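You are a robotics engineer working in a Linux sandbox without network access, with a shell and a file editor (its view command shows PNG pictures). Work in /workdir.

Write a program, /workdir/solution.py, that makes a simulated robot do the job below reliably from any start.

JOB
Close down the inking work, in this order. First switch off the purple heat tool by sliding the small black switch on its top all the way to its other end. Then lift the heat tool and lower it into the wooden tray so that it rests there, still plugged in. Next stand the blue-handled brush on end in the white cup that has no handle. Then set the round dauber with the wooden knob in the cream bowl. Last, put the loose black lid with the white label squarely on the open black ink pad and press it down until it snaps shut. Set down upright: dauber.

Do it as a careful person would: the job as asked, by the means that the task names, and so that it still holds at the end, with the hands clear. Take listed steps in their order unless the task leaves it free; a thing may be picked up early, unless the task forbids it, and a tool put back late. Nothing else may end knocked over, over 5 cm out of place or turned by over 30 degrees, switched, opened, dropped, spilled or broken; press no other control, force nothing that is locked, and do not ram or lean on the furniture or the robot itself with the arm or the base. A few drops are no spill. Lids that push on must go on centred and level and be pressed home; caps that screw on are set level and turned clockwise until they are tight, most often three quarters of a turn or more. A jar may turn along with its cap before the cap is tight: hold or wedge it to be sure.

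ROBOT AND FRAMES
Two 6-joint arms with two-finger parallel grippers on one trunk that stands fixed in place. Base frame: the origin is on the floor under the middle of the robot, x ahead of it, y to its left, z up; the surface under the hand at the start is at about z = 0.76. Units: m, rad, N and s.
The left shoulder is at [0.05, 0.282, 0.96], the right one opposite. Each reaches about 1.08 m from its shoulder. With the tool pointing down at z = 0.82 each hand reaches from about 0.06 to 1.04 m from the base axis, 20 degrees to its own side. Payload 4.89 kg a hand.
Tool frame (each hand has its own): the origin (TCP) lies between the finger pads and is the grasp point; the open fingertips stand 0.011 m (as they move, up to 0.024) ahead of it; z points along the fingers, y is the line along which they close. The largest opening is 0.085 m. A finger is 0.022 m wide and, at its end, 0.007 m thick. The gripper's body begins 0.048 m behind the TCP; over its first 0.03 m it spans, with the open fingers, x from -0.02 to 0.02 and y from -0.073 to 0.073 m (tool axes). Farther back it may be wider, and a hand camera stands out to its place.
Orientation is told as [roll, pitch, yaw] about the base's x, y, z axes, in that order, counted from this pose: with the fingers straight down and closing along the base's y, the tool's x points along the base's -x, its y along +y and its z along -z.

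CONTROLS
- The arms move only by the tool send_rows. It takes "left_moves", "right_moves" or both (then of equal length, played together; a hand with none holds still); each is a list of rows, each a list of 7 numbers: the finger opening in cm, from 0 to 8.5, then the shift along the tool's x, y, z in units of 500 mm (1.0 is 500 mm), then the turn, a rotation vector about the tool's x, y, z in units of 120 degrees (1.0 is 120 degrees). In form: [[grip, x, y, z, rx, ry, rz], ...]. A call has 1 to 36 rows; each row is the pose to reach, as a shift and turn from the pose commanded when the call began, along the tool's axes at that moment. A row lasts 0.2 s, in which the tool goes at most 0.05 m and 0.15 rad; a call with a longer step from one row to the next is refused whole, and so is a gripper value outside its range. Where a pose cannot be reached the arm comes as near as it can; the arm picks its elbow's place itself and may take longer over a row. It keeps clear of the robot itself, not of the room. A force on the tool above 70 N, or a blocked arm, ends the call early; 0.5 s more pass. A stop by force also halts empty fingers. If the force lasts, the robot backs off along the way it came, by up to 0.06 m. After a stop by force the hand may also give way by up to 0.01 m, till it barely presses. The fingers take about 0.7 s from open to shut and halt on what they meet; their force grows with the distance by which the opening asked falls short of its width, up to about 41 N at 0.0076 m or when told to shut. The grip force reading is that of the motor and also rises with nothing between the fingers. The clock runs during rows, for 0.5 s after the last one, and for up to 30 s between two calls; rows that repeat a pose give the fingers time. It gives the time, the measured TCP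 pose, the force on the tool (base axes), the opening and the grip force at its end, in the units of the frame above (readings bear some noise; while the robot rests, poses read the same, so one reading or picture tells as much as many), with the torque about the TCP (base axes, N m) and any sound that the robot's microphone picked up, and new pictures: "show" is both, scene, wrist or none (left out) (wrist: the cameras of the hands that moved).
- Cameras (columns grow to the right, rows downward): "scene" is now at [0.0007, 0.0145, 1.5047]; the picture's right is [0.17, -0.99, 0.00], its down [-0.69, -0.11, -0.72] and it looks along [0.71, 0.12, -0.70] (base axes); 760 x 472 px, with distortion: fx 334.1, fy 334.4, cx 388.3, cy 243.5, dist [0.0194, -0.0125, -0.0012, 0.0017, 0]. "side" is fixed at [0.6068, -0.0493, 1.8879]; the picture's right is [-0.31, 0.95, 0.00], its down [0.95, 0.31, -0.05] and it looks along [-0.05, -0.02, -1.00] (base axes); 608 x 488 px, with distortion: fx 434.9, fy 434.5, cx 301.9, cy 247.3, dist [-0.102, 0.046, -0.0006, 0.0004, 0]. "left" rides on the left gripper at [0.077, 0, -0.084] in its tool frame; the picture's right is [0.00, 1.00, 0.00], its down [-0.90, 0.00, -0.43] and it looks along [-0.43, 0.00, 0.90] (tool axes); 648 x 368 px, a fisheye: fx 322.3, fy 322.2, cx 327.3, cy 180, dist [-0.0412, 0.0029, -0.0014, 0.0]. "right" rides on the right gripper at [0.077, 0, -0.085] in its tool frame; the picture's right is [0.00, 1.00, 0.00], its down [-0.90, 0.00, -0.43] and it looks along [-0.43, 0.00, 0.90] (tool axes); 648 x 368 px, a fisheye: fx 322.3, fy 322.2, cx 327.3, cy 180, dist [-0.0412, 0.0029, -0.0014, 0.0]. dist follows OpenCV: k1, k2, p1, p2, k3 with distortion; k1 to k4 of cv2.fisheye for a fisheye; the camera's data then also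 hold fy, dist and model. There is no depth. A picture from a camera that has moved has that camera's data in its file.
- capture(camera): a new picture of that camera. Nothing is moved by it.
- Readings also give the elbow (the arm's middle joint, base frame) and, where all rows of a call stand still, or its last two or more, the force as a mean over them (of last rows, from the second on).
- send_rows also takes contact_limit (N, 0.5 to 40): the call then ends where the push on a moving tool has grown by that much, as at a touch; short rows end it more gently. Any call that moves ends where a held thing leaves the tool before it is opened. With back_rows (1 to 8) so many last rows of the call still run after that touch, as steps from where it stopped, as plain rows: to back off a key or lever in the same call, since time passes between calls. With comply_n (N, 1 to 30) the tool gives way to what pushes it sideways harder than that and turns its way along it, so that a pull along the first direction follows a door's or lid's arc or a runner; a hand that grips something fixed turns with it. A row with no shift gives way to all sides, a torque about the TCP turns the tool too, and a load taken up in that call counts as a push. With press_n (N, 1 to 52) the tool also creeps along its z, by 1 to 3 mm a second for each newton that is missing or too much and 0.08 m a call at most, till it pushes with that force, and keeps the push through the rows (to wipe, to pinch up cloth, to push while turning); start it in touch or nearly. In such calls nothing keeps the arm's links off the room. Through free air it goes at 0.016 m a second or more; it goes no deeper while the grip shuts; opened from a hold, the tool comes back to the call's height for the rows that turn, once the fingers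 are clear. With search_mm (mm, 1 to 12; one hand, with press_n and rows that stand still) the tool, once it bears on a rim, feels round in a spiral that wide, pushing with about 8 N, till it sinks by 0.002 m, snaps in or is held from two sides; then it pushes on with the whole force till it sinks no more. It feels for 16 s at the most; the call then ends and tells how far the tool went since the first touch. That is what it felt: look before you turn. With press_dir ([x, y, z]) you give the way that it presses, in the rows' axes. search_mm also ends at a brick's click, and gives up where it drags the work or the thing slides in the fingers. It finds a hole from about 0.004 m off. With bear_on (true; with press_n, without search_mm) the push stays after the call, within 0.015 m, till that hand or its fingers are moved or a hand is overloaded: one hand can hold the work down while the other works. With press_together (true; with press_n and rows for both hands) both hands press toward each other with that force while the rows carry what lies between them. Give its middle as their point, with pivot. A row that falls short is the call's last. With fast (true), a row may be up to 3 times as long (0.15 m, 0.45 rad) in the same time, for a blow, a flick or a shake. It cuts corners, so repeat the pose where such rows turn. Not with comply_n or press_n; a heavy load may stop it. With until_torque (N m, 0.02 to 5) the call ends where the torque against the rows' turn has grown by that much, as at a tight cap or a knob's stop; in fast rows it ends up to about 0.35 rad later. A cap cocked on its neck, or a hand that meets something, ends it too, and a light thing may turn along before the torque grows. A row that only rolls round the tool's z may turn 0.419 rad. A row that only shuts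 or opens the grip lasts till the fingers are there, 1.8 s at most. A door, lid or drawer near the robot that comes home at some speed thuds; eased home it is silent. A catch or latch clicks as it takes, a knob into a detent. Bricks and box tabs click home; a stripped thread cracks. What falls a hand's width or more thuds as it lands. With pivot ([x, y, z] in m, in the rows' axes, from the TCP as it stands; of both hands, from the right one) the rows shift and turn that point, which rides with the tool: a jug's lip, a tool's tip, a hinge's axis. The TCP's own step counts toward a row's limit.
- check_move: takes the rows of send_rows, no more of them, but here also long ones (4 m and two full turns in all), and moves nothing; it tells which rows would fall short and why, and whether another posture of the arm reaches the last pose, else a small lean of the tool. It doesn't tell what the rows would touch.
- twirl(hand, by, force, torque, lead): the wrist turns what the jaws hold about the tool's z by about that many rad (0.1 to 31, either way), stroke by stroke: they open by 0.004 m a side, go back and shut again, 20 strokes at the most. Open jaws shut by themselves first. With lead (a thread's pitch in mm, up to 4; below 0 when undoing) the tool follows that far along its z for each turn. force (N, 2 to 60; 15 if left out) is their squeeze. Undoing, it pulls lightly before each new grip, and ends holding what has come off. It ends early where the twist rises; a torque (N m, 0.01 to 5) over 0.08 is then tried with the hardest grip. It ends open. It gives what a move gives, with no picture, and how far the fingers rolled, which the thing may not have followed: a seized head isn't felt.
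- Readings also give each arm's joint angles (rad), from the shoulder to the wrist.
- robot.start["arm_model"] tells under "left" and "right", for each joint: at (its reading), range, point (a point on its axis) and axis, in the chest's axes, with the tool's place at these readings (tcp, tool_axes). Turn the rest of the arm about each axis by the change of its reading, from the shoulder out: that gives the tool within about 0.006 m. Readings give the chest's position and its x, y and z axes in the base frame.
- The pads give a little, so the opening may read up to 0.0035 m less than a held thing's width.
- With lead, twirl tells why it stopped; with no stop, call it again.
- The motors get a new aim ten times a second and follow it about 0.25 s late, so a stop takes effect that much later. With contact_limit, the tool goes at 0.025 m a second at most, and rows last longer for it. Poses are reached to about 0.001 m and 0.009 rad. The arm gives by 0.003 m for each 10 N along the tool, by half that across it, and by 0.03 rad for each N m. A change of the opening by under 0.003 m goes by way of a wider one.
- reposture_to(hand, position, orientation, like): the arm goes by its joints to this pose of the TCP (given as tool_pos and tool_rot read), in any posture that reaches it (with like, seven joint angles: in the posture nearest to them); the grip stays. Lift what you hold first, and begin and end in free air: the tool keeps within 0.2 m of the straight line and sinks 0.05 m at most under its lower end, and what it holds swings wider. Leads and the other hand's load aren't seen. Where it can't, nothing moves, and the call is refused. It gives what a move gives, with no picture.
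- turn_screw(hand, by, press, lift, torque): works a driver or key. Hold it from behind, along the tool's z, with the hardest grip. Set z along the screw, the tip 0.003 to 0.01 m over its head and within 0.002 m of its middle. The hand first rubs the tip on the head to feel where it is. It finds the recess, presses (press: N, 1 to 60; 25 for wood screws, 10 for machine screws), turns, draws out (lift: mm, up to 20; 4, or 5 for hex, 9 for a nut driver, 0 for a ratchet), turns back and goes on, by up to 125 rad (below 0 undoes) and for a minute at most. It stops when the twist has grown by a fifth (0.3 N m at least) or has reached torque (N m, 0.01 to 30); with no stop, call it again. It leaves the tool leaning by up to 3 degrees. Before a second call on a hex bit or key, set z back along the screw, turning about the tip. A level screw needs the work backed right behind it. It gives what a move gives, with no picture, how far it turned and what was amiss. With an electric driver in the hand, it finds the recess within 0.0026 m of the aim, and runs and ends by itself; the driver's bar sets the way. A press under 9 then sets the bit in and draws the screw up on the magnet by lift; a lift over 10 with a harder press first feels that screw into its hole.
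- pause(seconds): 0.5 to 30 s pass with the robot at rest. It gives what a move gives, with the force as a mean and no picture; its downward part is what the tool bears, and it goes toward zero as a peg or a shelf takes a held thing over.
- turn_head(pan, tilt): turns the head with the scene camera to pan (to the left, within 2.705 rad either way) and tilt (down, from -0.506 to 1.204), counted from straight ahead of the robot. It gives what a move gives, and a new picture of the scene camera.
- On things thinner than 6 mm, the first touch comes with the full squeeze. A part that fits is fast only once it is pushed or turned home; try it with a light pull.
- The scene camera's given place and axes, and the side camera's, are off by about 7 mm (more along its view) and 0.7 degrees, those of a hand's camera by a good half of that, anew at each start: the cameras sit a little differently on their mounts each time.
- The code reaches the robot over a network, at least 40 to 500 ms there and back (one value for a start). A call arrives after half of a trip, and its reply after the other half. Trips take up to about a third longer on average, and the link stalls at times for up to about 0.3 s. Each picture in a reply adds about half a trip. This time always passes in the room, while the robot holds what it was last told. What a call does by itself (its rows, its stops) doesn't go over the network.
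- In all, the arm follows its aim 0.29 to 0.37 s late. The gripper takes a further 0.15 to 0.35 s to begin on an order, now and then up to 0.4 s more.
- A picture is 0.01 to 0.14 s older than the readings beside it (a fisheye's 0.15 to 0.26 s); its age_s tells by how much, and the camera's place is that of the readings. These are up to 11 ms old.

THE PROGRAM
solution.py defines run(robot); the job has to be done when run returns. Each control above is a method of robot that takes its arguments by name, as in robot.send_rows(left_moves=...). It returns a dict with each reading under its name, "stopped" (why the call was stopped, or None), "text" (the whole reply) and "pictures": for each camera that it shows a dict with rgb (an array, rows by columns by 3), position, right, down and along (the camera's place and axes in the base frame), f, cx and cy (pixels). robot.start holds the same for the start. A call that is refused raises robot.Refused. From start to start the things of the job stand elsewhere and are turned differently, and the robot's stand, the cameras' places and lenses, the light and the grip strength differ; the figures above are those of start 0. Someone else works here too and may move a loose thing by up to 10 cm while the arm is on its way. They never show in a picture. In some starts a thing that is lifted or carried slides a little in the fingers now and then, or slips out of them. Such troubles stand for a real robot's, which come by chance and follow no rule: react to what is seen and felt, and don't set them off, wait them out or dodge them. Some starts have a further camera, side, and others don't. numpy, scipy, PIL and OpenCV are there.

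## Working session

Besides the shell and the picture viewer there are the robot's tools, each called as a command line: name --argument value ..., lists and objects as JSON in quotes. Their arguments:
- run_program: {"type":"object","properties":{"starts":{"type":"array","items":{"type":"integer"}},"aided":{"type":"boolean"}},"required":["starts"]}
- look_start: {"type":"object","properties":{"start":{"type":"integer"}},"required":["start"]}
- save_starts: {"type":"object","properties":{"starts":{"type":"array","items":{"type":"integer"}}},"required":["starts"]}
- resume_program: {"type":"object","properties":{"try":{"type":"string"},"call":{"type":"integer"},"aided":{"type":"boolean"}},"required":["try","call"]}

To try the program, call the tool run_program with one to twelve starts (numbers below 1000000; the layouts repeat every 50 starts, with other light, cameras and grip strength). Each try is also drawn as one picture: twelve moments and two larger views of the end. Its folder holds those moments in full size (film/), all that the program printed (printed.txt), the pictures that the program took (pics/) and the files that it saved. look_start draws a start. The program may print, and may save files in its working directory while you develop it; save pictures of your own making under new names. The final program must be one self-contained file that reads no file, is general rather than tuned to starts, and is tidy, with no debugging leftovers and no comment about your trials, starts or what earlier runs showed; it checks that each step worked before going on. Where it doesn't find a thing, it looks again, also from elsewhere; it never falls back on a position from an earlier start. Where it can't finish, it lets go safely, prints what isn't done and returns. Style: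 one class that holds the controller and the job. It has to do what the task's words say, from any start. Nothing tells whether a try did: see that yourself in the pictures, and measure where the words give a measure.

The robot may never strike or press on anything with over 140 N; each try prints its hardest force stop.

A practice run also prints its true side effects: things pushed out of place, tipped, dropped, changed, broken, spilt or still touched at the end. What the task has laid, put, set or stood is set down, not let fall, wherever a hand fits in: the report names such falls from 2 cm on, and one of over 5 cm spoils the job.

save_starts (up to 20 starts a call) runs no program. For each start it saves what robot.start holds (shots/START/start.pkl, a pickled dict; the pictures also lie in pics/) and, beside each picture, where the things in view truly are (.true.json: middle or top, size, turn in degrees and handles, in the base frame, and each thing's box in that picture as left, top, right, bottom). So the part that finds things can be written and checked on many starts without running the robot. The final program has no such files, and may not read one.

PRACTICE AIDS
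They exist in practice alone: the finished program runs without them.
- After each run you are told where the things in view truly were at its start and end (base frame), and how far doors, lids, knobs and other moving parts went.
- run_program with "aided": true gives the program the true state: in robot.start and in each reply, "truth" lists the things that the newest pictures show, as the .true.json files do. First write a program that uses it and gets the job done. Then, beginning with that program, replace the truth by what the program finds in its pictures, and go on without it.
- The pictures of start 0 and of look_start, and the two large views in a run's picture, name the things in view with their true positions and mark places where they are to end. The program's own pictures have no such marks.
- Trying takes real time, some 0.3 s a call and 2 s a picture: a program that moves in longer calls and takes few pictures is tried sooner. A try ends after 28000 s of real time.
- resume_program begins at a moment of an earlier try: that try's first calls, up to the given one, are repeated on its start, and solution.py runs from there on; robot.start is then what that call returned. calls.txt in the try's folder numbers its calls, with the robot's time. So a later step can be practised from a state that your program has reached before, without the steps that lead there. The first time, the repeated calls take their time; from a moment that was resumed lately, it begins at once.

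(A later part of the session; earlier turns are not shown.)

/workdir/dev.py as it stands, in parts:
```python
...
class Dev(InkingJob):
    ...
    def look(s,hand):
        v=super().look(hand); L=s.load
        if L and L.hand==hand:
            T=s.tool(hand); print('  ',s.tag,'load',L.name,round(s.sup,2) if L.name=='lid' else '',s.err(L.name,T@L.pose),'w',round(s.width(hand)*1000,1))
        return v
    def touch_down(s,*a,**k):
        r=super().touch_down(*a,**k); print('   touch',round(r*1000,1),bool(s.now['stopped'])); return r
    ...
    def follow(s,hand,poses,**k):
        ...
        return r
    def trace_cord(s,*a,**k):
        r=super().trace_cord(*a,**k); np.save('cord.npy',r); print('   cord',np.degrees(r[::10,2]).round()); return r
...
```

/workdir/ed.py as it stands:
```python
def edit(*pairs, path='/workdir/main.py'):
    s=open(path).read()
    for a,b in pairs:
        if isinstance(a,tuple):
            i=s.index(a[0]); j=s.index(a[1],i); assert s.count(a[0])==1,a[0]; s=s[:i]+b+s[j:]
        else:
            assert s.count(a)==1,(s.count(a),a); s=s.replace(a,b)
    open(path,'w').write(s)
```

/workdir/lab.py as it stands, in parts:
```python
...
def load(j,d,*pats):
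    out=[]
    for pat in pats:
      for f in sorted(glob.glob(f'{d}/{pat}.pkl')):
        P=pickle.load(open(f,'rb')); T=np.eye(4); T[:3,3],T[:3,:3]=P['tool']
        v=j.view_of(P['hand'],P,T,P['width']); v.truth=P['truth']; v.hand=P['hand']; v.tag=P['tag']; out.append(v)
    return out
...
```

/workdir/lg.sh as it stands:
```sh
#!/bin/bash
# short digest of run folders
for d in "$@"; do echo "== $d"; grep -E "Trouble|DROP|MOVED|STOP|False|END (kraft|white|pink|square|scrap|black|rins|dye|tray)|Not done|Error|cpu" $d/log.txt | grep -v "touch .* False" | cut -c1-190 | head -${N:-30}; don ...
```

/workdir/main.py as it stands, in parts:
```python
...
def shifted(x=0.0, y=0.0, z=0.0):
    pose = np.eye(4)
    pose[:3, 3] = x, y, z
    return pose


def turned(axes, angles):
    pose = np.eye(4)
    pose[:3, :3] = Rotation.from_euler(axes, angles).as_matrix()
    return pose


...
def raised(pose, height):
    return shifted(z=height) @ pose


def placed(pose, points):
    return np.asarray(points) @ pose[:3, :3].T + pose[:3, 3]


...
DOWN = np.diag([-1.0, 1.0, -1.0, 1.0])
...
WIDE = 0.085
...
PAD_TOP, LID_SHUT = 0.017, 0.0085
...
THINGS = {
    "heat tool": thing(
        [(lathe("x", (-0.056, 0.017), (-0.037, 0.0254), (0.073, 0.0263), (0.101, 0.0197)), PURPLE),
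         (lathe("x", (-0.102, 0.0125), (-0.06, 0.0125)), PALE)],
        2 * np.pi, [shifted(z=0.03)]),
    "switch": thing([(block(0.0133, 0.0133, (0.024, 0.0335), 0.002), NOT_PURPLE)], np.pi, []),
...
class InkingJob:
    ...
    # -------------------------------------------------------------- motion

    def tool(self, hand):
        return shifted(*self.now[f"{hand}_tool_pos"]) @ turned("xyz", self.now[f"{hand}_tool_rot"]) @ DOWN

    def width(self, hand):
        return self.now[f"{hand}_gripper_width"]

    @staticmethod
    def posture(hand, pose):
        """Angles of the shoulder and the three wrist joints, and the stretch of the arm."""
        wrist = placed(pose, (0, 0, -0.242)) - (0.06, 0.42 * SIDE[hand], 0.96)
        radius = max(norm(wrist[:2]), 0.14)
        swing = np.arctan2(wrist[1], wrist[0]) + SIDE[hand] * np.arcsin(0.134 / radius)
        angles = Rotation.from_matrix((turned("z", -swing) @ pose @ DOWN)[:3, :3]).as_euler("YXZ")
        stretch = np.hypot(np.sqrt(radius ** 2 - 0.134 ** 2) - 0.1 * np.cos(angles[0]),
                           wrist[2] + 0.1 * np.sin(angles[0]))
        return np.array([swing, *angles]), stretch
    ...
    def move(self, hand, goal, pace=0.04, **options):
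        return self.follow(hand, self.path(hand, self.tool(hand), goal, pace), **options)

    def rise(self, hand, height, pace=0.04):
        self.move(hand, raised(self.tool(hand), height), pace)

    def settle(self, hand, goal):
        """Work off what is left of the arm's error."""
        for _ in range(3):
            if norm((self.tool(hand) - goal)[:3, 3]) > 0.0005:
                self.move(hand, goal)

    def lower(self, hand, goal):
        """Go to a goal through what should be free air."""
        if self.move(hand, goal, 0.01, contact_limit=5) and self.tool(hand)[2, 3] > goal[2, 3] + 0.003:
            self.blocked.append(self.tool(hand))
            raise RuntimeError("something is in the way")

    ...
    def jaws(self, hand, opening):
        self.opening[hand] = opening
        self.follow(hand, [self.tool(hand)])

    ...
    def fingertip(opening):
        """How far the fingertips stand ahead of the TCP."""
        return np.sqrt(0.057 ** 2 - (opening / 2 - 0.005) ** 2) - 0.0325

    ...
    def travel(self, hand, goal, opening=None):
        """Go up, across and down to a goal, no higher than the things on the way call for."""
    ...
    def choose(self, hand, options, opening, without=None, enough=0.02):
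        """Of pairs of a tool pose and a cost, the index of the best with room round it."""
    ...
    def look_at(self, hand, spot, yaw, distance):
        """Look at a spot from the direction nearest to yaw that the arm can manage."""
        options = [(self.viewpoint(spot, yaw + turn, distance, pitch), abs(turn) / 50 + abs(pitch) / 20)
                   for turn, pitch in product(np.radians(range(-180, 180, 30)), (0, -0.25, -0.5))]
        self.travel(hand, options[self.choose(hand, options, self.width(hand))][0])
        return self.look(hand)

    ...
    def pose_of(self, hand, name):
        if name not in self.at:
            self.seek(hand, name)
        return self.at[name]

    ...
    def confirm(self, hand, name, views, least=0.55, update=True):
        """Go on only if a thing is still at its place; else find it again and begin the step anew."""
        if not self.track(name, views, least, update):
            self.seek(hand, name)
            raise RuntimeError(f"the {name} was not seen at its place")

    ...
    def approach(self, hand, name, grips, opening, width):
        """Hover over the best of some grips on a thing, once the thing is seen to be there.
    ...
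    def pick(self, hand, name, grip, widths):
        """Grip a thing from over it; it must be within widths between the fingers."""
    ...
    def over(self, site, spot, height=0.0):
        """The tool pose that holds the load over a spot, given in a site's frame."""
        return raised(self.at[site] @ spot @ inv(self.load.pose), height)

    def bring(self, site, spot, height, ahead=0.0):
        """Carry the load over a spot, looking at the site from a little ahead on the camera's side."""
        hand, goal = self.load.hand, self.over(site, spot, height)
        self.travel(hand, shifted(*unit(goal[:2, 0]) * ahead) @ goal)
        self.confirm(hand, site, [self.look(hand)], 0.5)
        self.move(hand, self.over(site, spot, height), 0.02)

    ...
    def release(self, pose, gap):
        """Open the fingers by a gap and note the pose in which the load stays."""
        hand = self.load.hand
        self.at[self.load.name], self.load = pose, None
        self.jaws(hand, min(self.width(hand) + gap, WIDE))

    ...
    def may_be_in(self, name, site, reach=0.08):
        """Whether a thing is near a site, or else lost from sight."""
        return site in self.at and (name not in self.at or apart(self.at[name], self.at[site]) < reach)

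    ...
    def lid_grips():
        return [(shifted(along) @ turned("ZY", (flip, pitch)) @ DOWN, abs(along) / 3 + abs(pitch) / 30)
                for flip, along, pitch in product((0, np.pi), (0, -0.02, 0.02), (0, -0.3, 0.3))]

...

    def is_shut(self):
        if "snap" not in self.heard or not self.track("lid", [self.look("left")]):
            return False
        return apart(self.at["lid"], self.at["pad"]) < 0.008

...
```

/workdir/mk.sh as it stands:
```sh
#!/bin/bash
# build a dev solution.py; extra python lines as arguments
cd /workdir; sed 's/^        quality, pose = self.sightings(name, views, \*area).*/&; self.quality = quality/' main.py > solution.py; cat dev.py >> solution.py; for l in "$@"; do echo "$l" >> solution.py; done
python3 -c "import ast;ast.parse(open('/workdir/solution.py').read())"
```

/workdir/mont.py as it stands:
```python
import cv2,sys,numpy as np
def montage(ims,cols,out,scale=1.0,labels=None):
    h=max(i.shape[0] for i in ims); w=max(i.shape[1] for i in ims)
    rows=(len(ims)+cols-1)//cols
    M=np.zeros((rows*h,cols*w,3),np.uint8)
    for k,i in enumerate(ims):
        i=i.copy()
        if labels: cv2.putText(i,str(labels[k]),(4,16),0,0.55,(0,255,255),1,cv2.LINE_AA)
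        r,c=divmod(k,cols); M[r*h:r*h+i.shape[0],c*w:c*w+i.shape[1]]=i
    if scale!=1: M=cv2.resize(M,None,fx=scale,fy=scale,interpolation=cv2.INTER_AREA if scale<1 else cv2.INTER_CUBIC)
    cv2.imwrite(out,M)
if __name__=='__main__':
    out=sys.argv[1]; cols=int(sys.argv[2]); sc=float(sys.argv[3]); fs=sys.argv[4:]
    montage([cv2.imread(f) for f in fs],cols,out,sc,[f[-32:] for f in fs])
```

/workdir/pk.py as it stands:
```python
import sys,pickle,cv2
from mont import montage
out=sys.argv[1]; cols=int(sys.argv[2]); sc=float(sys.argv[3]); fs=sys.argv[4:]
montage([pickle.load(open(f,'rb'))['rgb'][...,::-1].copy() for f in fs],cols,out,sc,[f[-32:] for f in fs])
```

run_program --starts '[79,56,58,67,72]' --aided true

```text
start 79: the program ran to its end; ended at 431 s after 215 calls; force stops 0; side effects: none; picture: runs/025_start79/film.png
truly, at the start (base frame, m): heat tool switch middle [0.745, -0.22, 0.82], slid to 0.012 (shut 0.0, open 0.012); heat tool middle [0.745, -0.221, 0.788], turned 87.0 degrees; tray for finished cards middle [0.459, -0.193, 0.772], turned 12.0 degrees; wash brush middle [0.418, 0.18, 0.765], turned 92.0 degrees; rinsing cup middle [0.529, 0.158, 0.8], turned 179.0 degrees; ink dauber middle [0.759, 0.191, 0.814], turned -90.0 degrees; dye bowl middle [0.494, 0.429, 0.782], turned -94.0 degrees; black ink pad middle [0.759, 0.191, 0.771], turned -74.0 degrees; white tag middle [0.64, -0.26, 0.76], turned -96.0 degrees; square acrylic block middle [0.652, 0.179, 0.77], turned -77.0 degrees; ink pad lid middle [0.67, -0.04, 0.766], turned -90.0 degrees; long lettering stamp middle [0.652, 0.179, 0.764], turned 103.0 degrees; pink ledger card middle [0.715, 0.383, 0.763], turned -82.0 degrees; heat tool cord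 middle [0.637, -0.353, 0.766]
truly, at the end (base frame, m): heat tool switch middle [0.745, -0.22, 0.82], slid to 0.012 (shut 0.0, open 0.012); heat tool middle [0.745, -0.221, 0.788], turned 87.0 degrees; tray for finished cards middle [0.459, -0.193, 0.772], turned 12.0 degrees; wash brush middle [0.551, 0.149, 0.838], turned 163.0 degrees; rinsing cup middle [0.529, 0.158, 0.8], turned 179.0 degrees; ink dauber middle [0.492, 0.428, 0.802], turned -90.0 degrees; dye bowl middle [0.494, 0.429, 0.782], turned -93.0 degrees; black ink pad middle [0.762, 0.19, 0.771], turned -73.0 degrees; kraft backing card middle [0.635, -0.4, 0.76], turned -86.0 degrees; heat tool cord middle [0.637, -0.353, 0.766]
truly, parts that move: heat tool switch slides from 0 (shut) to 12 (open) mm: 12 at the start, 12 to 12 on the way, 12 at the end

start 56: the program ran to its end; ended at 354 s after 222 calls; force stops 0; side effects: none; picture: runs/025_start56/film.png
truly, at the start (base frame, m): heat tool switch middle [0.8, -0.312, 0.82], slid to 0.012 (shut 0.0, open 0.012); heat tool middle [0.799, -0.312, 0.788], turned 38.0 degrees; tray for finished cards middle [0.516, -0.163, 0.772], turned -172.0 degrees; wash brush middle [0.526, 0.012, 0.765], turned 140.0 degrees; rinsing cup middle [0.581, 0.255, 0.8], turned -119.0 degrees; ink dauber middle [0.81, 0.191, 0.814], turned -90.0 degrees; dye bowl middle [0.448, 0.398, 0.782], turned -21.0 degrees; black ink pad middle [0.81, 0.191, 0.771], turned -74.0 degrees; kraft backing card middle [0.685, -0.4, 0.76], turned -86.0 degrees; heat tool cord middle [0.708, -0.404, 0.765]; white tag middle [0.69, -0.26, 0.76], turned -96.0 degrees; heat tool plug middle [0.845, -0.473, 0.835], turned 180.0 degrees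; square acrylic block middle [0.702, 0.178, 0.77], turned -77.0 degrees; long lettering stamp middle [0.702, 0.178, 0.764], turned 103.0 degrees
truly, at the end (base frame, m): heat tool switch middle [0.8, -0.312, 0.82], slid to 0.012 (shut 0.0, open 0.012); heat tool middle [0.799, -0.312, 0.788], turned 38.0 degrees; tray for finished cards middle [0.516, -0.163, 0.772], turned -172.0 degrees; wash brush middle [0.604, 0.259, 0.838], turned -175.0 degrees; rinsing cup middle [0.581, 0.255, 0.8], turned -119.0 degrees; ink dauber middle [0.448, 0.399, 0.802], turned -90.0 degrees; dye bowl middle [0.448, 0.398, 0.782], turned -21.0 degrees; black ink pad middle [0.809, 0.192, 0.771], turned -74.0 degrees
truly, parts that move: heat tool switch slides from 0 (shut) to 12 (open) mm: 12 at the start, 12 to 12 on the way, 12 at the end

start 58: the program ran to its end; ended at 431 s after 209 calls; force stops 0; side effects: none; picture: runs/025_start58/film.png
truly, at the start (base frame, m): heat tool switch middle [0.86, -0.351, 0.82], slid to 0.012 (shut 0.0, open 0.012); heat tool middle [0.861, -0.351, 0.788], turned -167.0 degrees; tray for finished cards middle [0.583, -0.233, 0.772], turned -10.0 degrees; wash brush middle [0.517, 0.046, 0.765], turned -56.0 degrees; rinsing cup middle [0.66, -0.068, 0.8], turned -89.0 degrees; ink dauber middle [0.86, 0.141, 0.814], turned -90.0 degrees; dye bowl middle [0.543, 0.284, 0.782], turned -142.0 degrees; black ink pad middle [0.86, 0.141, 0.771], turned -74.0 degrees; square acrylic block middle [0.752, 0.128, 0.77], turned -77.0 degrees; long lettering stamp middle [0.752, 0.128, 0.764], turned 103.0 degrees
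truly, at the end (base frame, m): heat tool switch middle [0.86, -0.351, 0.82], slid to 0.012 (shut 0.0, open 0.012); heat tool middle [0.861, -0.351, 0.788], turned -167.0 degrees; tray for finished cards middle [0.583, -0.233, 0.772], turned -10.0 degrees; wash brush middle [0.642, -0.083, 0.838], turned 42.0 degrees; rinsing cup middle [0.66, -0.068, 0.8], turned -89.0 degrees; ink dauber middle [0.542, 0.284, 0.802], turned -90.0 degrees; dye bowl middle [0.543, 0.284, 0.782], turned -142.0 degrees; black ink pad middle [0.861, 0.142, 0.771], turned -74.0 degrees; heat tool cord middle [0.612, -0.485, 0.765]
truly, parts that move: heat tool switch slides from 0 (shut) to 12 (open) mm: 12 at the start, 12 to 12 on the way, 12 at the end

start 67: the program ran to its end; ended at 1748 s after 897 calls; force stops 0; side effects: none; picture: runs/025_start67/film.png
truly, at the start (base frame, m): heat tool switch middle [0.881, -0.292, 0.82], slid to 0.012 (shut 0.0, open 0.012); heat tool middle [0.881, -0.293, 0.788], turned 129.0 degrees; tray for finished cards middle [0.579, -0.125, 0.772], turned -96.0 degrees; wash brush middle [0.482, 0.247, 0.765], turned 95.0 degrees; rinsing cup middle [0.618, 0.089, 0.8], turned -171.0 degrees; ink dauber middle [0.86, 0.191, 0.814], turned -90.0 degrees; dye bowl middle [0.662, 0.373, 0.782], turned 7.0 degrees; black ink pad middle [0.86, 0.191, 0.771], turned -74.0 degrees; heat tool cord middle [0.629, -0.383, 0.765]; white tag middle [0.74, -0.26, 0.76], turned -96.0 degrees; square acrylic block middle [0.752, 0.178, 0.77], turned -77.0 degrees; long lettering stamp middle [0.752, 0.178, 0.764], turned 103.0 degrees; kraft backing card middle [0.735, -0.4, 0.76], turned -86.0 degrees; pink ledger card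 middle [0.816, 0.383, 0.763], turned -82.0 degrees; heat tool plug middle [0.895, -0.473, 0.835], turned 180.0 degrees; ink pad lid middle [0.77, -0.04, 0.766], turned -90.0 degrees
truly, at the end (base frame, m): heat tool switch middle [0.881, -0.292, 0.82], slid to 0.012 (shut 0.0, open 0.012); heat tool middle [0.881, -0.293, 0.788], turned 129.0 degrees; tray for finished cards middle [0.579, -0.125, 0.772], turned -96.0 degrees; wash brush middle [0.642, 0.095, 0.839], turned 15.0 degrees; rinsing cup middle [0.618, 0.089, 0.8], turned -171.0 degrees; ink dauber middle [0.662, 0.371, 0.802], turned -90.0 degrees; dye bowl middle [0.662, 0.373, 0.782], turned 7.0 degrees; black ink pad middle [0.86, 0.19, 0.771], turned -73.0 degrees; heat tool cord middle [0.629, -0.383, 0.765]
truly, parts that move: heat tool switch slides from 0 (shut) to 12 (open) mm: 12 at the start, 12 to 12 on the way, 12 at the end

start 72: the program ran to its end; ended at 651 s after 408 calls; force stops 0; side effects: black pad was pushed out of place; black pad was dropped, not set down; picture: runs/025_start72/film.png
truly, at the start (base frame, m): heat tool switch middle [0.825, -0.285, 0.82], slid to 0.012 (shut 0.0, open 0.012); heat tool middle [0.826, -0.284, 0.788], turned -116.0 degrees; tray for finished cards middle [0.468, -0.189, 0.772], turned 166.0 degrees; wash brush middle [0.517, 0.318, 0.765], turned 14.0 degrees; rinsing cup middle [0.582, 0.197, 0.8], turned -168.0 degrees; ink dauber middle [0.81, 0.191, 0.814], turned -90.0 degrees; dye bowl middle [0.553, 0.435, 0.782], turned 34.0 degrees; black ink pad middle [0.81, 0.191, 0.771], turned -74.0 degrees; white tag middle [0.69, -0.26, 0.76], turned -96.0 degrees; heat tool cord middle [0.599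, -0.452, 0.765]; ink pad lid middle [0.72, -0.04, 0.766], turned -90.0 degrees; kraft backing card middle [0.685, -0.4, 0.76], turned -86.0 degrees; square acrylic block middle [0.702, 0.178, 0.77], turned -77.0 degrees; long lettering stamp middle [0.702, 0.178, 0.764], turned 103.0 degrees
truly, at the end (base frame, m): heat tool switch middle [0.825, -0.285, 0.82], slid to 0.012 (shut 0.0, open 0.012); heat tool middle [0.826, -0.284, 0.788], turned -116.0 degrees; tray for finished cards middle [0.468, -0.189, 0.772], turned 166.0 degrees; wash brush middle [0.606, 0.191, 0.838], turned -9.0 degrees; rinsing cup middle [0.582, 0.197, 0.8], turned -168.0 degrees; ink dauber middle [0.553, 0.44, 0.802], turned -97.0 degrees; dye bowl middle [0.553, 0.435, 0.782], turned 34.0 degrees; black ink pad middle [0.47, 0.494, 0.768], turned -23.0 degrees; ink pad lid middle [0.47, 0.494, 0.775], turned -21.0 degrees; heat tool cord middle [0.599, -0.452, 0.765]
truly, parts that move: heat tool switch slides from 0 (shut) to 12 (open) mm: 12 at the start, 12 to 12 on the way, 12 at the end
```

```bash
cd /workdir && N=24 ./lg.sh runs/025_start*
```

```text
== runs/025_start56
   DROP brush 0.27 [570.6  57.2 872.7]
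Trouble: injected drop.
   15 c61 stand_brush-approach track brush False 0.17 err [ 27.3 -10.5   0. ] -166.9 tilt 9
Trouble: the brush was not seen at its place.
   23 c92 stand_brush-set_down track cup False 0.25 err [ 8.2 -1.1  0. ] 0.0 tilt 0
Trouble: the cup was not seen at its place.
   DROP lid 0.6 [779.4  81.  839.5]
Trouble: injected drop.
   42 c175 close_pad-approach track lid False 0.14 err [-2.  -1.8 -1.5] 74.1 tilt 2
Trouble: the lid was not seen at its place.
cpu 17 t 353.7 pics 53
== runs/025_start58
   DROP brush 0.37 [570.4 -23.3 885. ]
Trouble: injected drop.
   17 c67 stand_brush-approach track brush False 0.05 err [  7.6 -26.3   0. ] 78.8 tilt 9
Trouble: the brush was not seen at its place.
   DROP lid 0.34 [803.2 -22.5 847. ]
Trouble: injected drop.
   41 c166 close_pad-approach track lid False 0.2 err [-5.1 -5.   0.5] 68.3 tilt 0
Trouble: the lid was not seen at its place.
cpu 17 t 430.4 pics 52
== runs/025_start67
   DROP brush 0.41 [558.2 200.8 894.3]
Trouble: injected drop.
   15 c58 stand_brush-approach track brush False 0.04 err [ 3.8 11.8  0. ] -59.9 tilt 9
Trouble: the brush was not seen at its place.
   DROP lid 0.91 [868.5 161.1 844.4]
Trouble: injected drop.
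   38 c153 close_pad-look_at track pad False 0.55 err [ 0.9 -0.3 -0.5] -0.3 tilt 0
   41 c162 find_near-look_at find pad False 0.18 
   48 c184 find_near-look_at find pad False 0.2 
   51 c193 find_near-look_at find pad False 0.43 
   58 c216 find_near-look_at find pad False 0.46 
   61 c225 find_near-look_at find pad False 0.4 
Trouble: the pad is not to be seen.
   69 c251 close_pad-look_at track pad False 0.48 err [  7.5 490.5  -0.9] -16.7 tilt 0
   72 c260 find_near-look_at find pad False 0.28 
   79 c282 find_near-look_at find pad False 0.45 
   82 c291 find_near-look_at find pad False 0.29 
   89 c314 find_near-look_at find pad False 0.36 
Trouble: the pad is not to be seen.
   96 c337 find_near-look_at find pad False 0.41 
   103 c360 find_near-look_at find pad False 0.3 
   106 c369 find_near-look_at find pad False 0.18 
Trouble: the pad is not to be seen.
   113 c392 find_near-look_at find pad False 0.21 
== runs/025_start72
   DROP brush 0.42 [575.8 274.4 886.3]
Trouble: injected drop.
   19 c73 pick-descend track brush False 0.98 err [-2.6  0.   0. ] 0.5 tilt 9
Trouble: the brush was not seen at its place.
   DROP lid 0.85 [810.6 141.6 841.6]
Trouble: injected drop.
   43 c176 close_pad-approach track lid False 0.27 err [  4.4  19.1 -10.5] 87.8 tilt 12
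Trouble: the lid was not seen at its place.
Trouble: the lid does not snap shut.
   MOVED black ink pad [0.808, 0.19, 0.771] -74.0 -> [0.808, 0.19, 0.778] -74.0 1
   MOVED black ink pad [0.808, 0.193, 0.779] -74.0 -> [0.808, 0.193, 0.772] -74.0 1
   MOVED black ink pad [0.808, 0.193, 0.775] -74.0 -> [0.811, 0.19, 0.771] -73.0 0
   MOVED black ink pad [0.811, 0.193, 0.771] -72.0 -> [0.81, 0.193, 0.778] -72.0 0
   MOVED black ink pad [0.81, 0.193, 0.778] -72.0 -> [0.811, 0.191, 0.825] -72.0 0
   MOVED black ink pad [0.811, 0.191, 0.825] -72.0 -> [0.818, 0.164, 0.958] -72.0 1
   MOVED black ink pad [0.818, 0.164, 0.958] -73.0 -> [0.837, 0.192, 0.959] 1.0 1
   MOVED black ink pad [0.837, 0.192, 0.959] 2.0 -> [0.817, 0.22, 0.958] 76.0 1
   60 c303 find_near-look_at find pad False 0.31 
   MOVED black ink pad [0.817, 0.22, 0.958] 76.0 -> [0.555, 0.221, 1.073] 2.0 9
   MOVED black ink pad [0.556, 0.221, 1.073] 2.0 -> [0.684, 0.357, 1.077] 93.0 6
   MOVED black ink pad [0.684, 0.357, 1.077] 93.0 -> [0.767, 0.221, 1.073] 2.0 11
   MOVED black ink pad [0.767, 0.221, 1.073] 2.0 -> [0.678, 0.037, 1.074] -90.0 6
   MOVED black ink pad [0.678, 0.037, 1.074] -90.0 -> [0.362, 0.481, 1.067] 2.0 1
   MOVED black ink pad [0.362, 0.481, 1.067] 2.0 -> [0.47, 0.495, 0.768] -23.0 0
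== runs/025_start79
   DROP brush 0.5 [488.8 183.2 899.5]
Trouble: injected drop.
   17 c68 stand_brush-approach track brush False 0.08 err [ 5.  13.7  0. ] -45.0 tilt 9
Trouble: the brush was not seen at its place.
   DROP lid 0.52 [720.8  60.7 838. ]
Trouble: injected drop.
   41 c169 close_pad-approach track lid False 0.3 err [-0.2 11.5  0.5] 90.0 tilt 0
Trouble: the lid was not seen at its place.
cpu 18 t 430.6 pics 52
```

```bash
cd /workdir && grep -n "STEP close_pad" runs/025_start72/log.txt; sed -n '/STEP close_pad/,$p' runs/025_start72/log.txt | head -60 | cut -c1-160; echo; sed -n '/STEP close_pad/,$p' runs/025_start67/log.txt | head -14 | cut -c1-160; python3 pk.py v/a.png 3 0.7 runs/025_start72/{42,48,51,52,53,54}_*.pkl runs/025_start67/{38,39,40}_*.pkl
```

```text
49:STEP close_pad call 149 t 238.3
STEP close_pad call 149 t 238.3
   38 c152 close_pad-look_at track pad True 0.93 err [-0.   0.6 -0.5] 1.0 tilt 0
   39 c155 close_pad-approach track lid True 0.95 err [ 0.1 -0.2 -0.2] 0.0 tilt 0
   40 c158 pick-descend track lid True 0.99 err [ 0.2  0.  -0.2] 0.1 tilt 0
   41 c161 pick-descend track lid True 0.93 err [ 0.4 -0.4 -0.2] 0.0 tilt 0
   DROP lid 0.85 [810.6 141.6 841.6]
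Trouble: injected drop.
   42 c173 close_pad-look_at track pad True 0.85 err [-0.8  0.2 -0.5] -0.7 tilt 0
   43 c176 close_pad-approach track lid False 0.27 err [  4.4  19.1 -10.5] 87.8 tilt 12
   46 c185 find_near-look_at find lid True 0.81 err [-0.6  0.1  0.2] -0.5 tilt 12
Trouble: the lid was not seen at its place.
   47 c188 close_pad-look_at track pad True 0.72 err [-0.1  0.1 -0.5] -0.7 tilt 0
   48 c191 close_pad-approach track lid True 0.78 err [0.  0.4 0.2] -0.7 tilt 12
   49 c194 pick-descend track lid True 0.82 err [-0.   0.1  0.2] -0.4 tilt 12
   50 c197 pick-descend track lid True 0.81 err [0.2 0.1 0.2] -0.5 tilt 12
   51 c204 close_pad-bring load lid 0.9 err [-0.1  0.6  0.1] -0.6 tilt 1 w 68.7
   51 c204 close_pad-bring track pad True 0.96 err [ 0.1  0.1 -0.5] -0.7 tilt 0
   52 c208 safely-close_pad load lid 0.91 err [ 0.2 -0.4 -0.3] -0.6 tilt 0 w 68.7
   touch 2.0 True
   touch 4.2 True
   touch 5.2 True
   touch 7.7 True
   touch 3.4 True
   53 c245 find_near-look_at load lid 0.96 err [0.7 0.  0.3] -0.6 tilt 1 w 68.9
   54 c248 find_near-look_at load lid 0.76 err [-0.4 -0.2 -0.8] -0.5 tilt 1 w 68.9
   55 c251 find_near-look_at load lid 0.92 err [-0.8 -0.  -0.2] -0.4 tilt 1 w 68.9
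   55 c251 find_near-look_at find pad True 0.93 err [ 1.1 -0.1 -0.5] 0.5 tilt 0
Trouble: the lid does not snap shut.
   56 c254 close_pad-bring load lid 0.94 err [ 0.1 -0.6  0. ] -0.3 tilt 0 w 68.9
   56 c254 close_pad-bring track pad True 0.89 err [ 0.9 -0.9 -0.5] -0.3 tilt 0
   57 c258 safely-close_pad load lid 0.91 err [ 0.5  0.4 -0.5] 0.3 tilt 0 w 68.9
   touch 3.7 True
   MOVED black ink pad [0.808, 0.19, 0.771] -74.0 -> [0.808, 0.19, 0.778] -74.0 1
   MOVED black ink pad [0.808, 0.193, 0.779] -74.0 -> [0.808, 0.193, 0.772] -74.0 1
   touch 2.0 True
   MOVED black ink pad [0.808, 0.193, 0.775] -74.0 -> [0.811, 0.19, 0.771] -73.0 0
   touch 4.2 True
   touch 9.1 True
   touch 8.4 True
   MOVED black ink pad [0.811, 0.193, 0.771] -72.0 -> [0.81, 0.193, 0.778] -72.0 0
   MOVED black ink pad [0.81, 0.193, 0.778] -72.0 -> [0.811, 0.191, 0.825] -72.0 0
   MOVED black ink pad [0.811, 0.191, 0.825] -72.0 -> [0.818, 0.164, 0.958] -72.0 1
   58 c297 find_near-look_at load lid 0.98 err [ 0.1 -0.1 -0.9] -0.2 tilt 1 w 69.5
   MOVED black ink pad [0.818, 0.164, 0.958] -73.0 -> [0.837, 0.192, 0.959] 1.0 1
   59 c300 find_near-look_at load lid 0.76 err [ 0.1 -0.1 -0.7] -0.1 tilt 2 w 69.5
   MOVED black ink pad [0.837, 0.192, 0.959] 2.0 -> [0.817, 0.22, 0.958] 76.0 1
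   60 c303 find_near-look_at load lid 0.91 err [-0.1 -0.4 -0.6] 0.3 tilt 1 w 69.5
   60 c303 find_near-look_at find pad False 0.31 
   MOVED black ink pad [0.817, 0.22, 0.958] 76.0 -> [0.555, 0.221, 1.073] 2.0 9
   61 c306 seek-survey load lid 0.92 err [-0.1  0.5 -0.3] 0.1 tilt 10 w 69.5
   MOVED black ink pad [0.556, 0.221, 1.073] 2.0 -> [0.684, 0.357, 1.077] 93.0 6
   62 c309 seek-survey load lid 0.97 err [-0.3  0.4 -0.4] 0.4 tilt 5 w 69.5
   MOVED black ink pad [0.684, 0.357, 1.077] 93.0 -> [0.767, 0.221, 1.073] 2.0 11
   63 c312 seek-survey load lid 0.97 err [ 0.4  0.7 -0.7] 0.3 tilt 11 w 69.5
   MOVED black ink pad [0.767, 0.221, 1.073] 2.0 -> [0.678, 0.037, 1.074] -90.0 6
   64 c315 seek-survey load lid 0.95 err [ 0.2  0.1 -0.5] 0.3 tilt 7 w 69.5
   MOVED black ink pad [0.678, 0.037, 1.074] -90.0 -> [0.362, 0.481, 1.067] 2.0 1
   MOVED black ink pad [0.362, 0.481, 1.067] 2.0 -> [0.47, 0.495, 0.768] -23.0 0
   heard: thud
   65 c319 find_near-look_at load lid 0.99 err [ 0.1 -0.2 -0.5] 0.2 tilt 27 w 68.6

STEP close_pad call 129 t 238.5
   34 c132 close_pad-look_at track pad True 0.83 err [ 0.9 -0.  -0.5] 0.8 tilt 0
   35 c135 close_pad-approach track lid True 0.99 err [ 0.7 -0.2  0.3] 0.0 tilt 0
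   36 c138 pick-descend track lid True 0.99 err [ 0.4 -0.3  0.3] 0.0 tilt 0
   37 c141 pick-descend track lid True 0.69 err [ 0.8 -0.2  0.3] 0.2 tilt 0
   DROP lid 0.91 [868.5 161.1 844.4]
Trouble: injected drop.
   38 c153 close_pad-look_at track pad False 0.55 err [ 0.9 -0.3 -0.5] -0.3 tilt 0
   41 c162 find_near-look_at find pad False 0.18 
   48 c184 find_near-look_at find pad False 0.2 
   51 c193 find_near-look_at find pad False 0.43 
   58 c216 find_near-look_at find pad False 0.46 
   61 c225 find_near-look_at find pad False 0.4 
Trouble: the pad is not to be seen.
```

View /workdir/v/a.png

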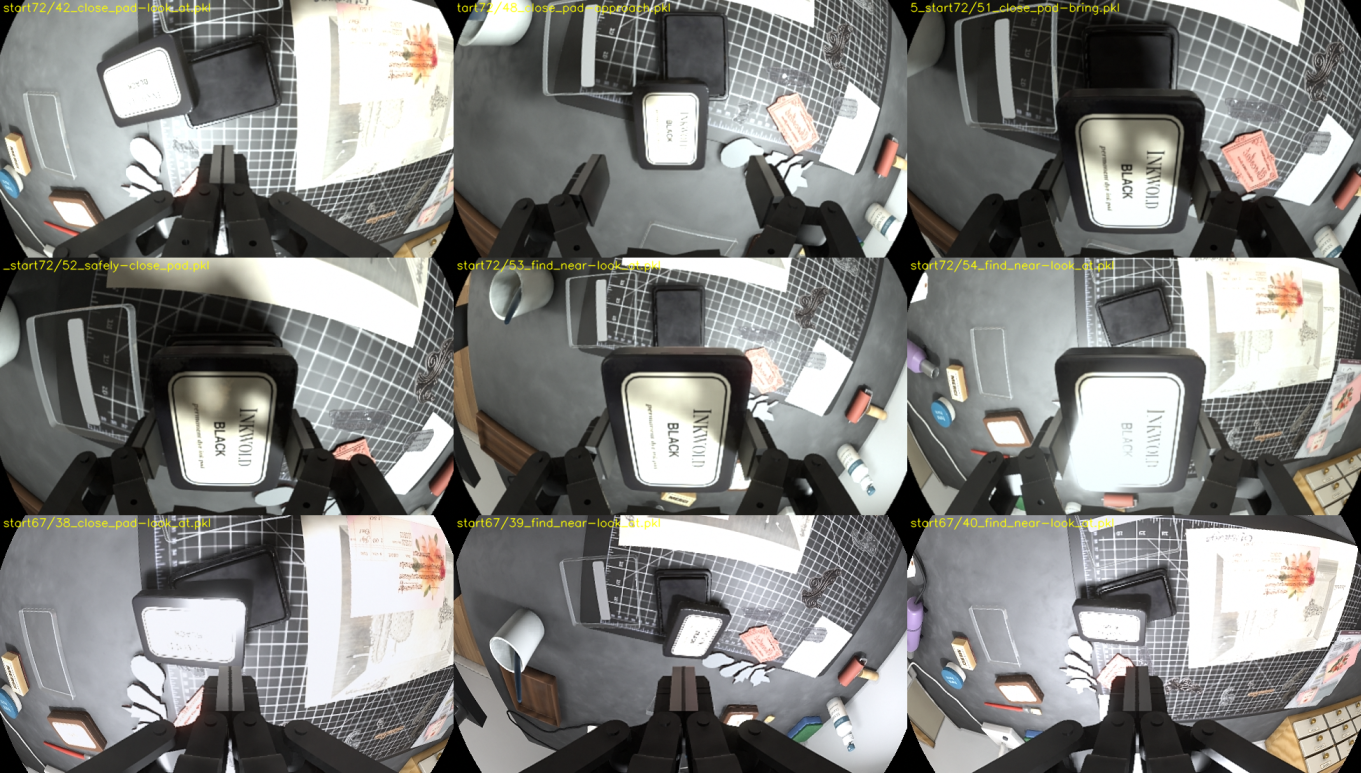

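```bash
cd /workdir && for f in runs/01[0-9]_*/log.txt runs/02[0-5]_*/log.txt; do sed -n '/STEP close_pad/,/RESULT close_pad/p' $f | grep -E "^   touch|snap" | awk '{printf "%s ", $2}' | cut -c1-60; done | grep . | sort | uniq -c | sort -rn | head -40
```

```text
      3 0.7 snap 
      3 0.6 
      2 1.3 snap 
      2 0.9 snap 
      2 0.5 
      2 0.2 snap 
      2 -0.3 snap 
      1 4.8 
      1 3.9 snap 
      1 3.8 snap 
      1 3.6 snap 
      1 3.4 snap 
      1 2.0 4.2 5.2 7.7 3.4 the 3.7 2.0 4.2 9.1 8.4 2.0 snap 
      1 1.5 snap 
      1 1.5 
      1 1.2 snap 
      1 0.8 0.7 
      1 0.6 snap 
      1 0.6 0.7 0.7 0.7 0.6 0.6 0.7 0.6 0.6 0.7 0.5 
      1 0.6 0.3 0.3 0.6 0.6 0.6 0.4 0.7 0.6 0.4 
      1 0.5 snap 
      1 0.4 snap 
      1 0.4 
      1 0.3 snap 
      1 0.3 
      1 0.1 snap 
      1 0.0 snap 
      1 -0.4 snap 
      1 -0.2 snap 
      1 -0.0 
```

```bash
cd /workdir && python3 - <<'EOF'
from ed import edit
edit((("    @staticmethod\n    def lid_grips():","    def is_shut(self):"),
'''    def lid_grips(self):
        """Grips across the lid with the fingertips level with its rim."""
        return [(shifted(along) @ turned("ZY", (flip, pitch)) @ DOWN @ shifted(z=-self.fingertip(0.069)),
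                 abs(along) / 3 + abs(pitch) / 30)
                for flip, along, pitch in product((0, np.pi), (0, -0.02, 0.02), (0, -0.3, 0.3))]

    def press_lid(self, hand, goal, force):
        self.settle(hand, raised(goal, 0.01))
        if self.touch_down(hand, goal, 4, pace=0.001) < -0.004:
            raise RuntimeError("the lid did not meet the pad")
        self.follow(hand, [self.tool(hand)] * 8, press_n=force)
        self.rise(hand, 0.008)

    def close_pad(self):
        """Lower the lid onto the pad and press; if it does not snap, press its middle with the fingertips."""
        hand = "left"
        if not self.load:
            if not self.may_be_in("lid", "pad", 0.12):
                self.confirm(hand, "pad", [self.look_at(hand, self.pose_of(hand, "pad")[:3, 3], 0, 0.2)])
            self.pick(hand, "lid", self.approach(hand, "lid", self.lid_grips(), 0.081, 0.069), (0.063, 0.073))
            self.rise(hand, 0.04, 0.015)
        self.pose_of(hand, "pad")
        spots = [shifted(z=LID_SHUT) @ turned("z", flip) for flip in (0, np.pi)]
        spot = spots[self.choose(hand, [(self.over("pad", spot), 0) for spot in spots], WIDE, "pad")]
        self.bring("pad", spot, 0.055, -0.03)
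        self.lower(hand, self.over("pad", spot, 0.018))
        self.look(hand)
        self.heard = ""
        self.press_lid(hand, self.over("pad", spot), 18)
        self.release(self.tool(hand) @ self.load.pose, 0.013)
        self.rise(hand, 0.05)
        if "snap" not in self.heard:
            self.jaws(hand, 0)
            top = placed(self.at["pad"] @ spot, (0, 0, THINGS["lid"].level))
            goal = shifted(*top - placed(self.tool(hand), (0, 0, self.fingertip(0)))) @ self.tool(hand)
            self.move(hand, raised(goal, 0.02))
            self.press_lid(hand, goal, 30)
            self.travel(hand, raised(goal, 0.06), WIDE)

'''))
edit(("    def trace_cord(s,*a,**k):",'''    def press_lid(s,hand,goal,force):
        if s.load and globals().get('WEAK'): force=WEAK
        return super().press_lid(hand,goal,force)
    def trace_cord(s,*a,**k):'''),path='/workdir/dev.py')
EOF
./mk.sh "SKIP=('switch_off','stow_tool','stand_brush','slide_papers_back')" "DROP={'lid':(0.1,1.05,0)}" "WEAK=3"
```

```text
(no output)
```

run_program --starts '[67,72,74]' --aided true

```text
start 67: the program ran to its end; ended at 1373 s after 727 calls; force stops 0; side effects: none; picture: runs/026_start67/film.png
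truly, at the start (base frame, m): heat tool switch middle [0.881, -0.292, 0.82], slid to 0.012 (shut 0.0, open 0.012); heat tool middle [0.881, -0.293, 0.788], turned 129.0 degrees; tray for finished cards middle [0.579, -0.125, 0.772], turned -96.0 degrees; wash brush middle [0.482, 0.247, 0.765], turned 95.0 degrees; rinsing cup middle [0.618, 0.089, 0.8], turned -171.0 degrees; ink dauber middle [0.86, 0.191, 0.814], turned -90.0 degrees; dye bowl middle [0.662, 0.373, 0.782], turned 7.0 degrees; black ink pad middle [0.86, 0.191, 0.771], turned -74.0 degrees; heat tool cord middle [0.629, -0.383, 0.765]; white tag middle [0.74, -0.26, 0.76], turned -96.0 degrees; square acrylic block middle [0.752, 0.178, 0.77], turned -77.0 degrees; long lettering stamp middle [0.752, 0.178, 0.764], turned 103.0 degrees; kraft backing card middle [0.735, -0.4, 0.76], turned -86.0 degrees; pink ledger card middle [0.816, 0.383, 0.763], turned -82.0 degrees; heat tool plug middle [0.895, -0.473, 0.835], turned 180.0 degrees; ink pad lid middle [0.77, -0.04, 0.766], turned -90.0 degrees
truly, at the end (base frame, m): heat tool switch middle [0.881, -0.292, 0.82], slid to 0.012 (shut 0.0, open 0.012); heat tool middle [0.881, -0.293, 0.788], turned 129.0 degrees; tray for finished cards middle [0.579, -0.125, 0.772], turned -96.0 degrees; wash brush middle [0.482, 0.247, 0.765], turned 95.0 degrees; rinsing cup middle [0.618, 0.089, 0.8], turned -171.0 degrees; ink dauber middle [0.662, 0.372, 0.802], turned -90.0 degrees; dye bowl middle [0.663, 0.373, 0.782], turned 7.0 degrees; black ink pad middle [0.87, 0.185, 0.771], turned -79.0 degrees; heat tool cord middle [0.629, -0.383, 0.765]
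truly, parts that move: heat tool switch slides from 0 (shut) to 12 (open) mm: 12 at the start, 12 to 12 on the way, 12 at the end

start 72: the program ran to its end; ended at 253 s after 160 calls; force stops 0; side effects: none; picture: runs/026_start72/film.png
truly, at the start (base frame, m): heat tool switch middle [0.825, -0.285, 0.82], slid to 0.012 (shut 0.0, open 0.012); heat tool middle [0.826, -0.284, 0.788], turned -116.0 degrees; tray for finished cards middle [0.468, -0.189, 0.772], turned 166.0 degrees; wash brush middle [0.517, 0.318, 0.765], turned 14.0 degrees; rinsing cup middle [0.582, 0.197, 0.8], turned -168.0 degrees; ink dauber middle [0.81, 0.191, 0.814], turned -90.0 degrees; dye bowl middle [0.553, 0.435, 0.782], turned 34.0 degrees; black ink pad middle [0.81, 0.191, 0.771], turned -74.0 degrees; white tag middle [0.69, -0.26, 0.76], turned -96.0 degrees; heat tool cord middle [0.599, -0.452, 0.765]; ink pad lid middle [0.72, -0.04, 0.766], turned -90.0 degrees; kraft backing card middle [0.685, -0.4, 0.76], turned -86.0 degrees; square acrylic block middle [0.702, 0.178, 0.77], turned -77.0 degrees; long lettering stamp middle [0.702, 0.178, 0.764], turned 103.0 degrees
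truly, at the end (base frame, m): heat tool switch middle [0.825, -0.285, 0.82], slid to 0.012 (shut 0.0, open 0.012); heat tool middle [0.826, -0.284, 0.788], turned -116.0 degrees; tray for finished cards middle [0.468, -0.189, 0.772], turned 166.0 degrees; wash brush middle [0.517, 0.318, 0.765], turned 14.0 degrees; rinsing cup middle [0.582, 0.197, 0.8], turned -168.0 degrees; ink dauber middle [0.551, 0.435, 0.802], turned -90.0 degrees; dye bowl middle [0.553, 0.435, 0.782], turned 34.0 degrees; black ink pad middle [0.81, 0.19, 0.771], turned -73.0 degrees; heat tool cord middle [0.599, -0.452, 0.765]
truly, parts that move: heat tool switch slides from 0 (shut) to 12 (open) mm: 12 at the start, 12 to 12 on the way, 12 at the end

start 74: the program ran to its end; ended at 1625 s after 801 calls; force stops 0; side effects: none; picture: runs/026_start74/film.png
truly, at the start (base frame, m): heat tool switch middle [0.749, -0.273, 0.82], slid to 0.012 (shut 0.0, open 0.012); heat tool middle [0.748, -0.272, 0.788], turned -77.0 degrees; tray for finished cards middle [0.477, -0.178, 0.772], turned -19.0 degrees; wash brush middle [0.413, 0.257, 0.765], turned -116.0 degrees; rinsing cup middle [0.35, 0.014, 0.8], turned -82.0 degrees; ink dauber middle [0.76, 0.191, 0.814], turned -90.0 degrees; dye bowl middle [0.406, 0.435, 0.782], turned 112.0 degrees; black ink pad middle [0.76, 0.191, 0.771], turned -74.0 degrees; square acrylic block middle [0.652, 0.178, 0.77], turned -77.0 degrees; long lettering stamp middle [0.652, 0.178, 0.764], turned 103.0 degrees; white tag middle [0.64, -0.26, 0.76], turned -96.0 degrees; pink ledger card middle [0.716, 0.383, 0.763], turned -82.0 degrees; ink pad lid middle [0.67, -0.04, 0.766], turned -90.0 degrees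; kraft backing card middle [0.635, -0.4, 0.76], turned -86.0 degrees; heat tool cord middle [0.567, -0.447, 0.765]; scrap paper sheet middle [0.756, 0.422, 0.763]
truly, at the end (base frame, m): heat tool switch middle [0.749, -0.273, 0.82], slid to 0.012 (shut 0.0, open 0.012); heat tool middle [0.748, -0.272, 0.788], turned -77.0 degrees; tray for finished cards middle [0.477, -0.178, 0.772], turned -19.0 degrees; wash brush middle [0.413, 0.257, 0.765], turned -116.0 degrees; rinsing cup middle [0.35, 0.014, 0.8], turned -82.0 degrees; ink dauber middle [0.406, 0.435, 0.802], turned -45.0 degrees; dye bowl middle [0.406, 0.435, 0.782], turned 112.0 degrees; black ink pad middle [0.758, 0.191, 0.771], turned -74.0 degrees; heat tool cord middle [0.567, -0.447, 0.765]; kraft backing card middle [0.635, -0.4, 0.76], turned -86.0 degrees
truly, parts that move: heat tool switch slides from 0 (shut) to 12 (open) mm: 12 at the start, 12 to 12 on the way, 12 at the end
```

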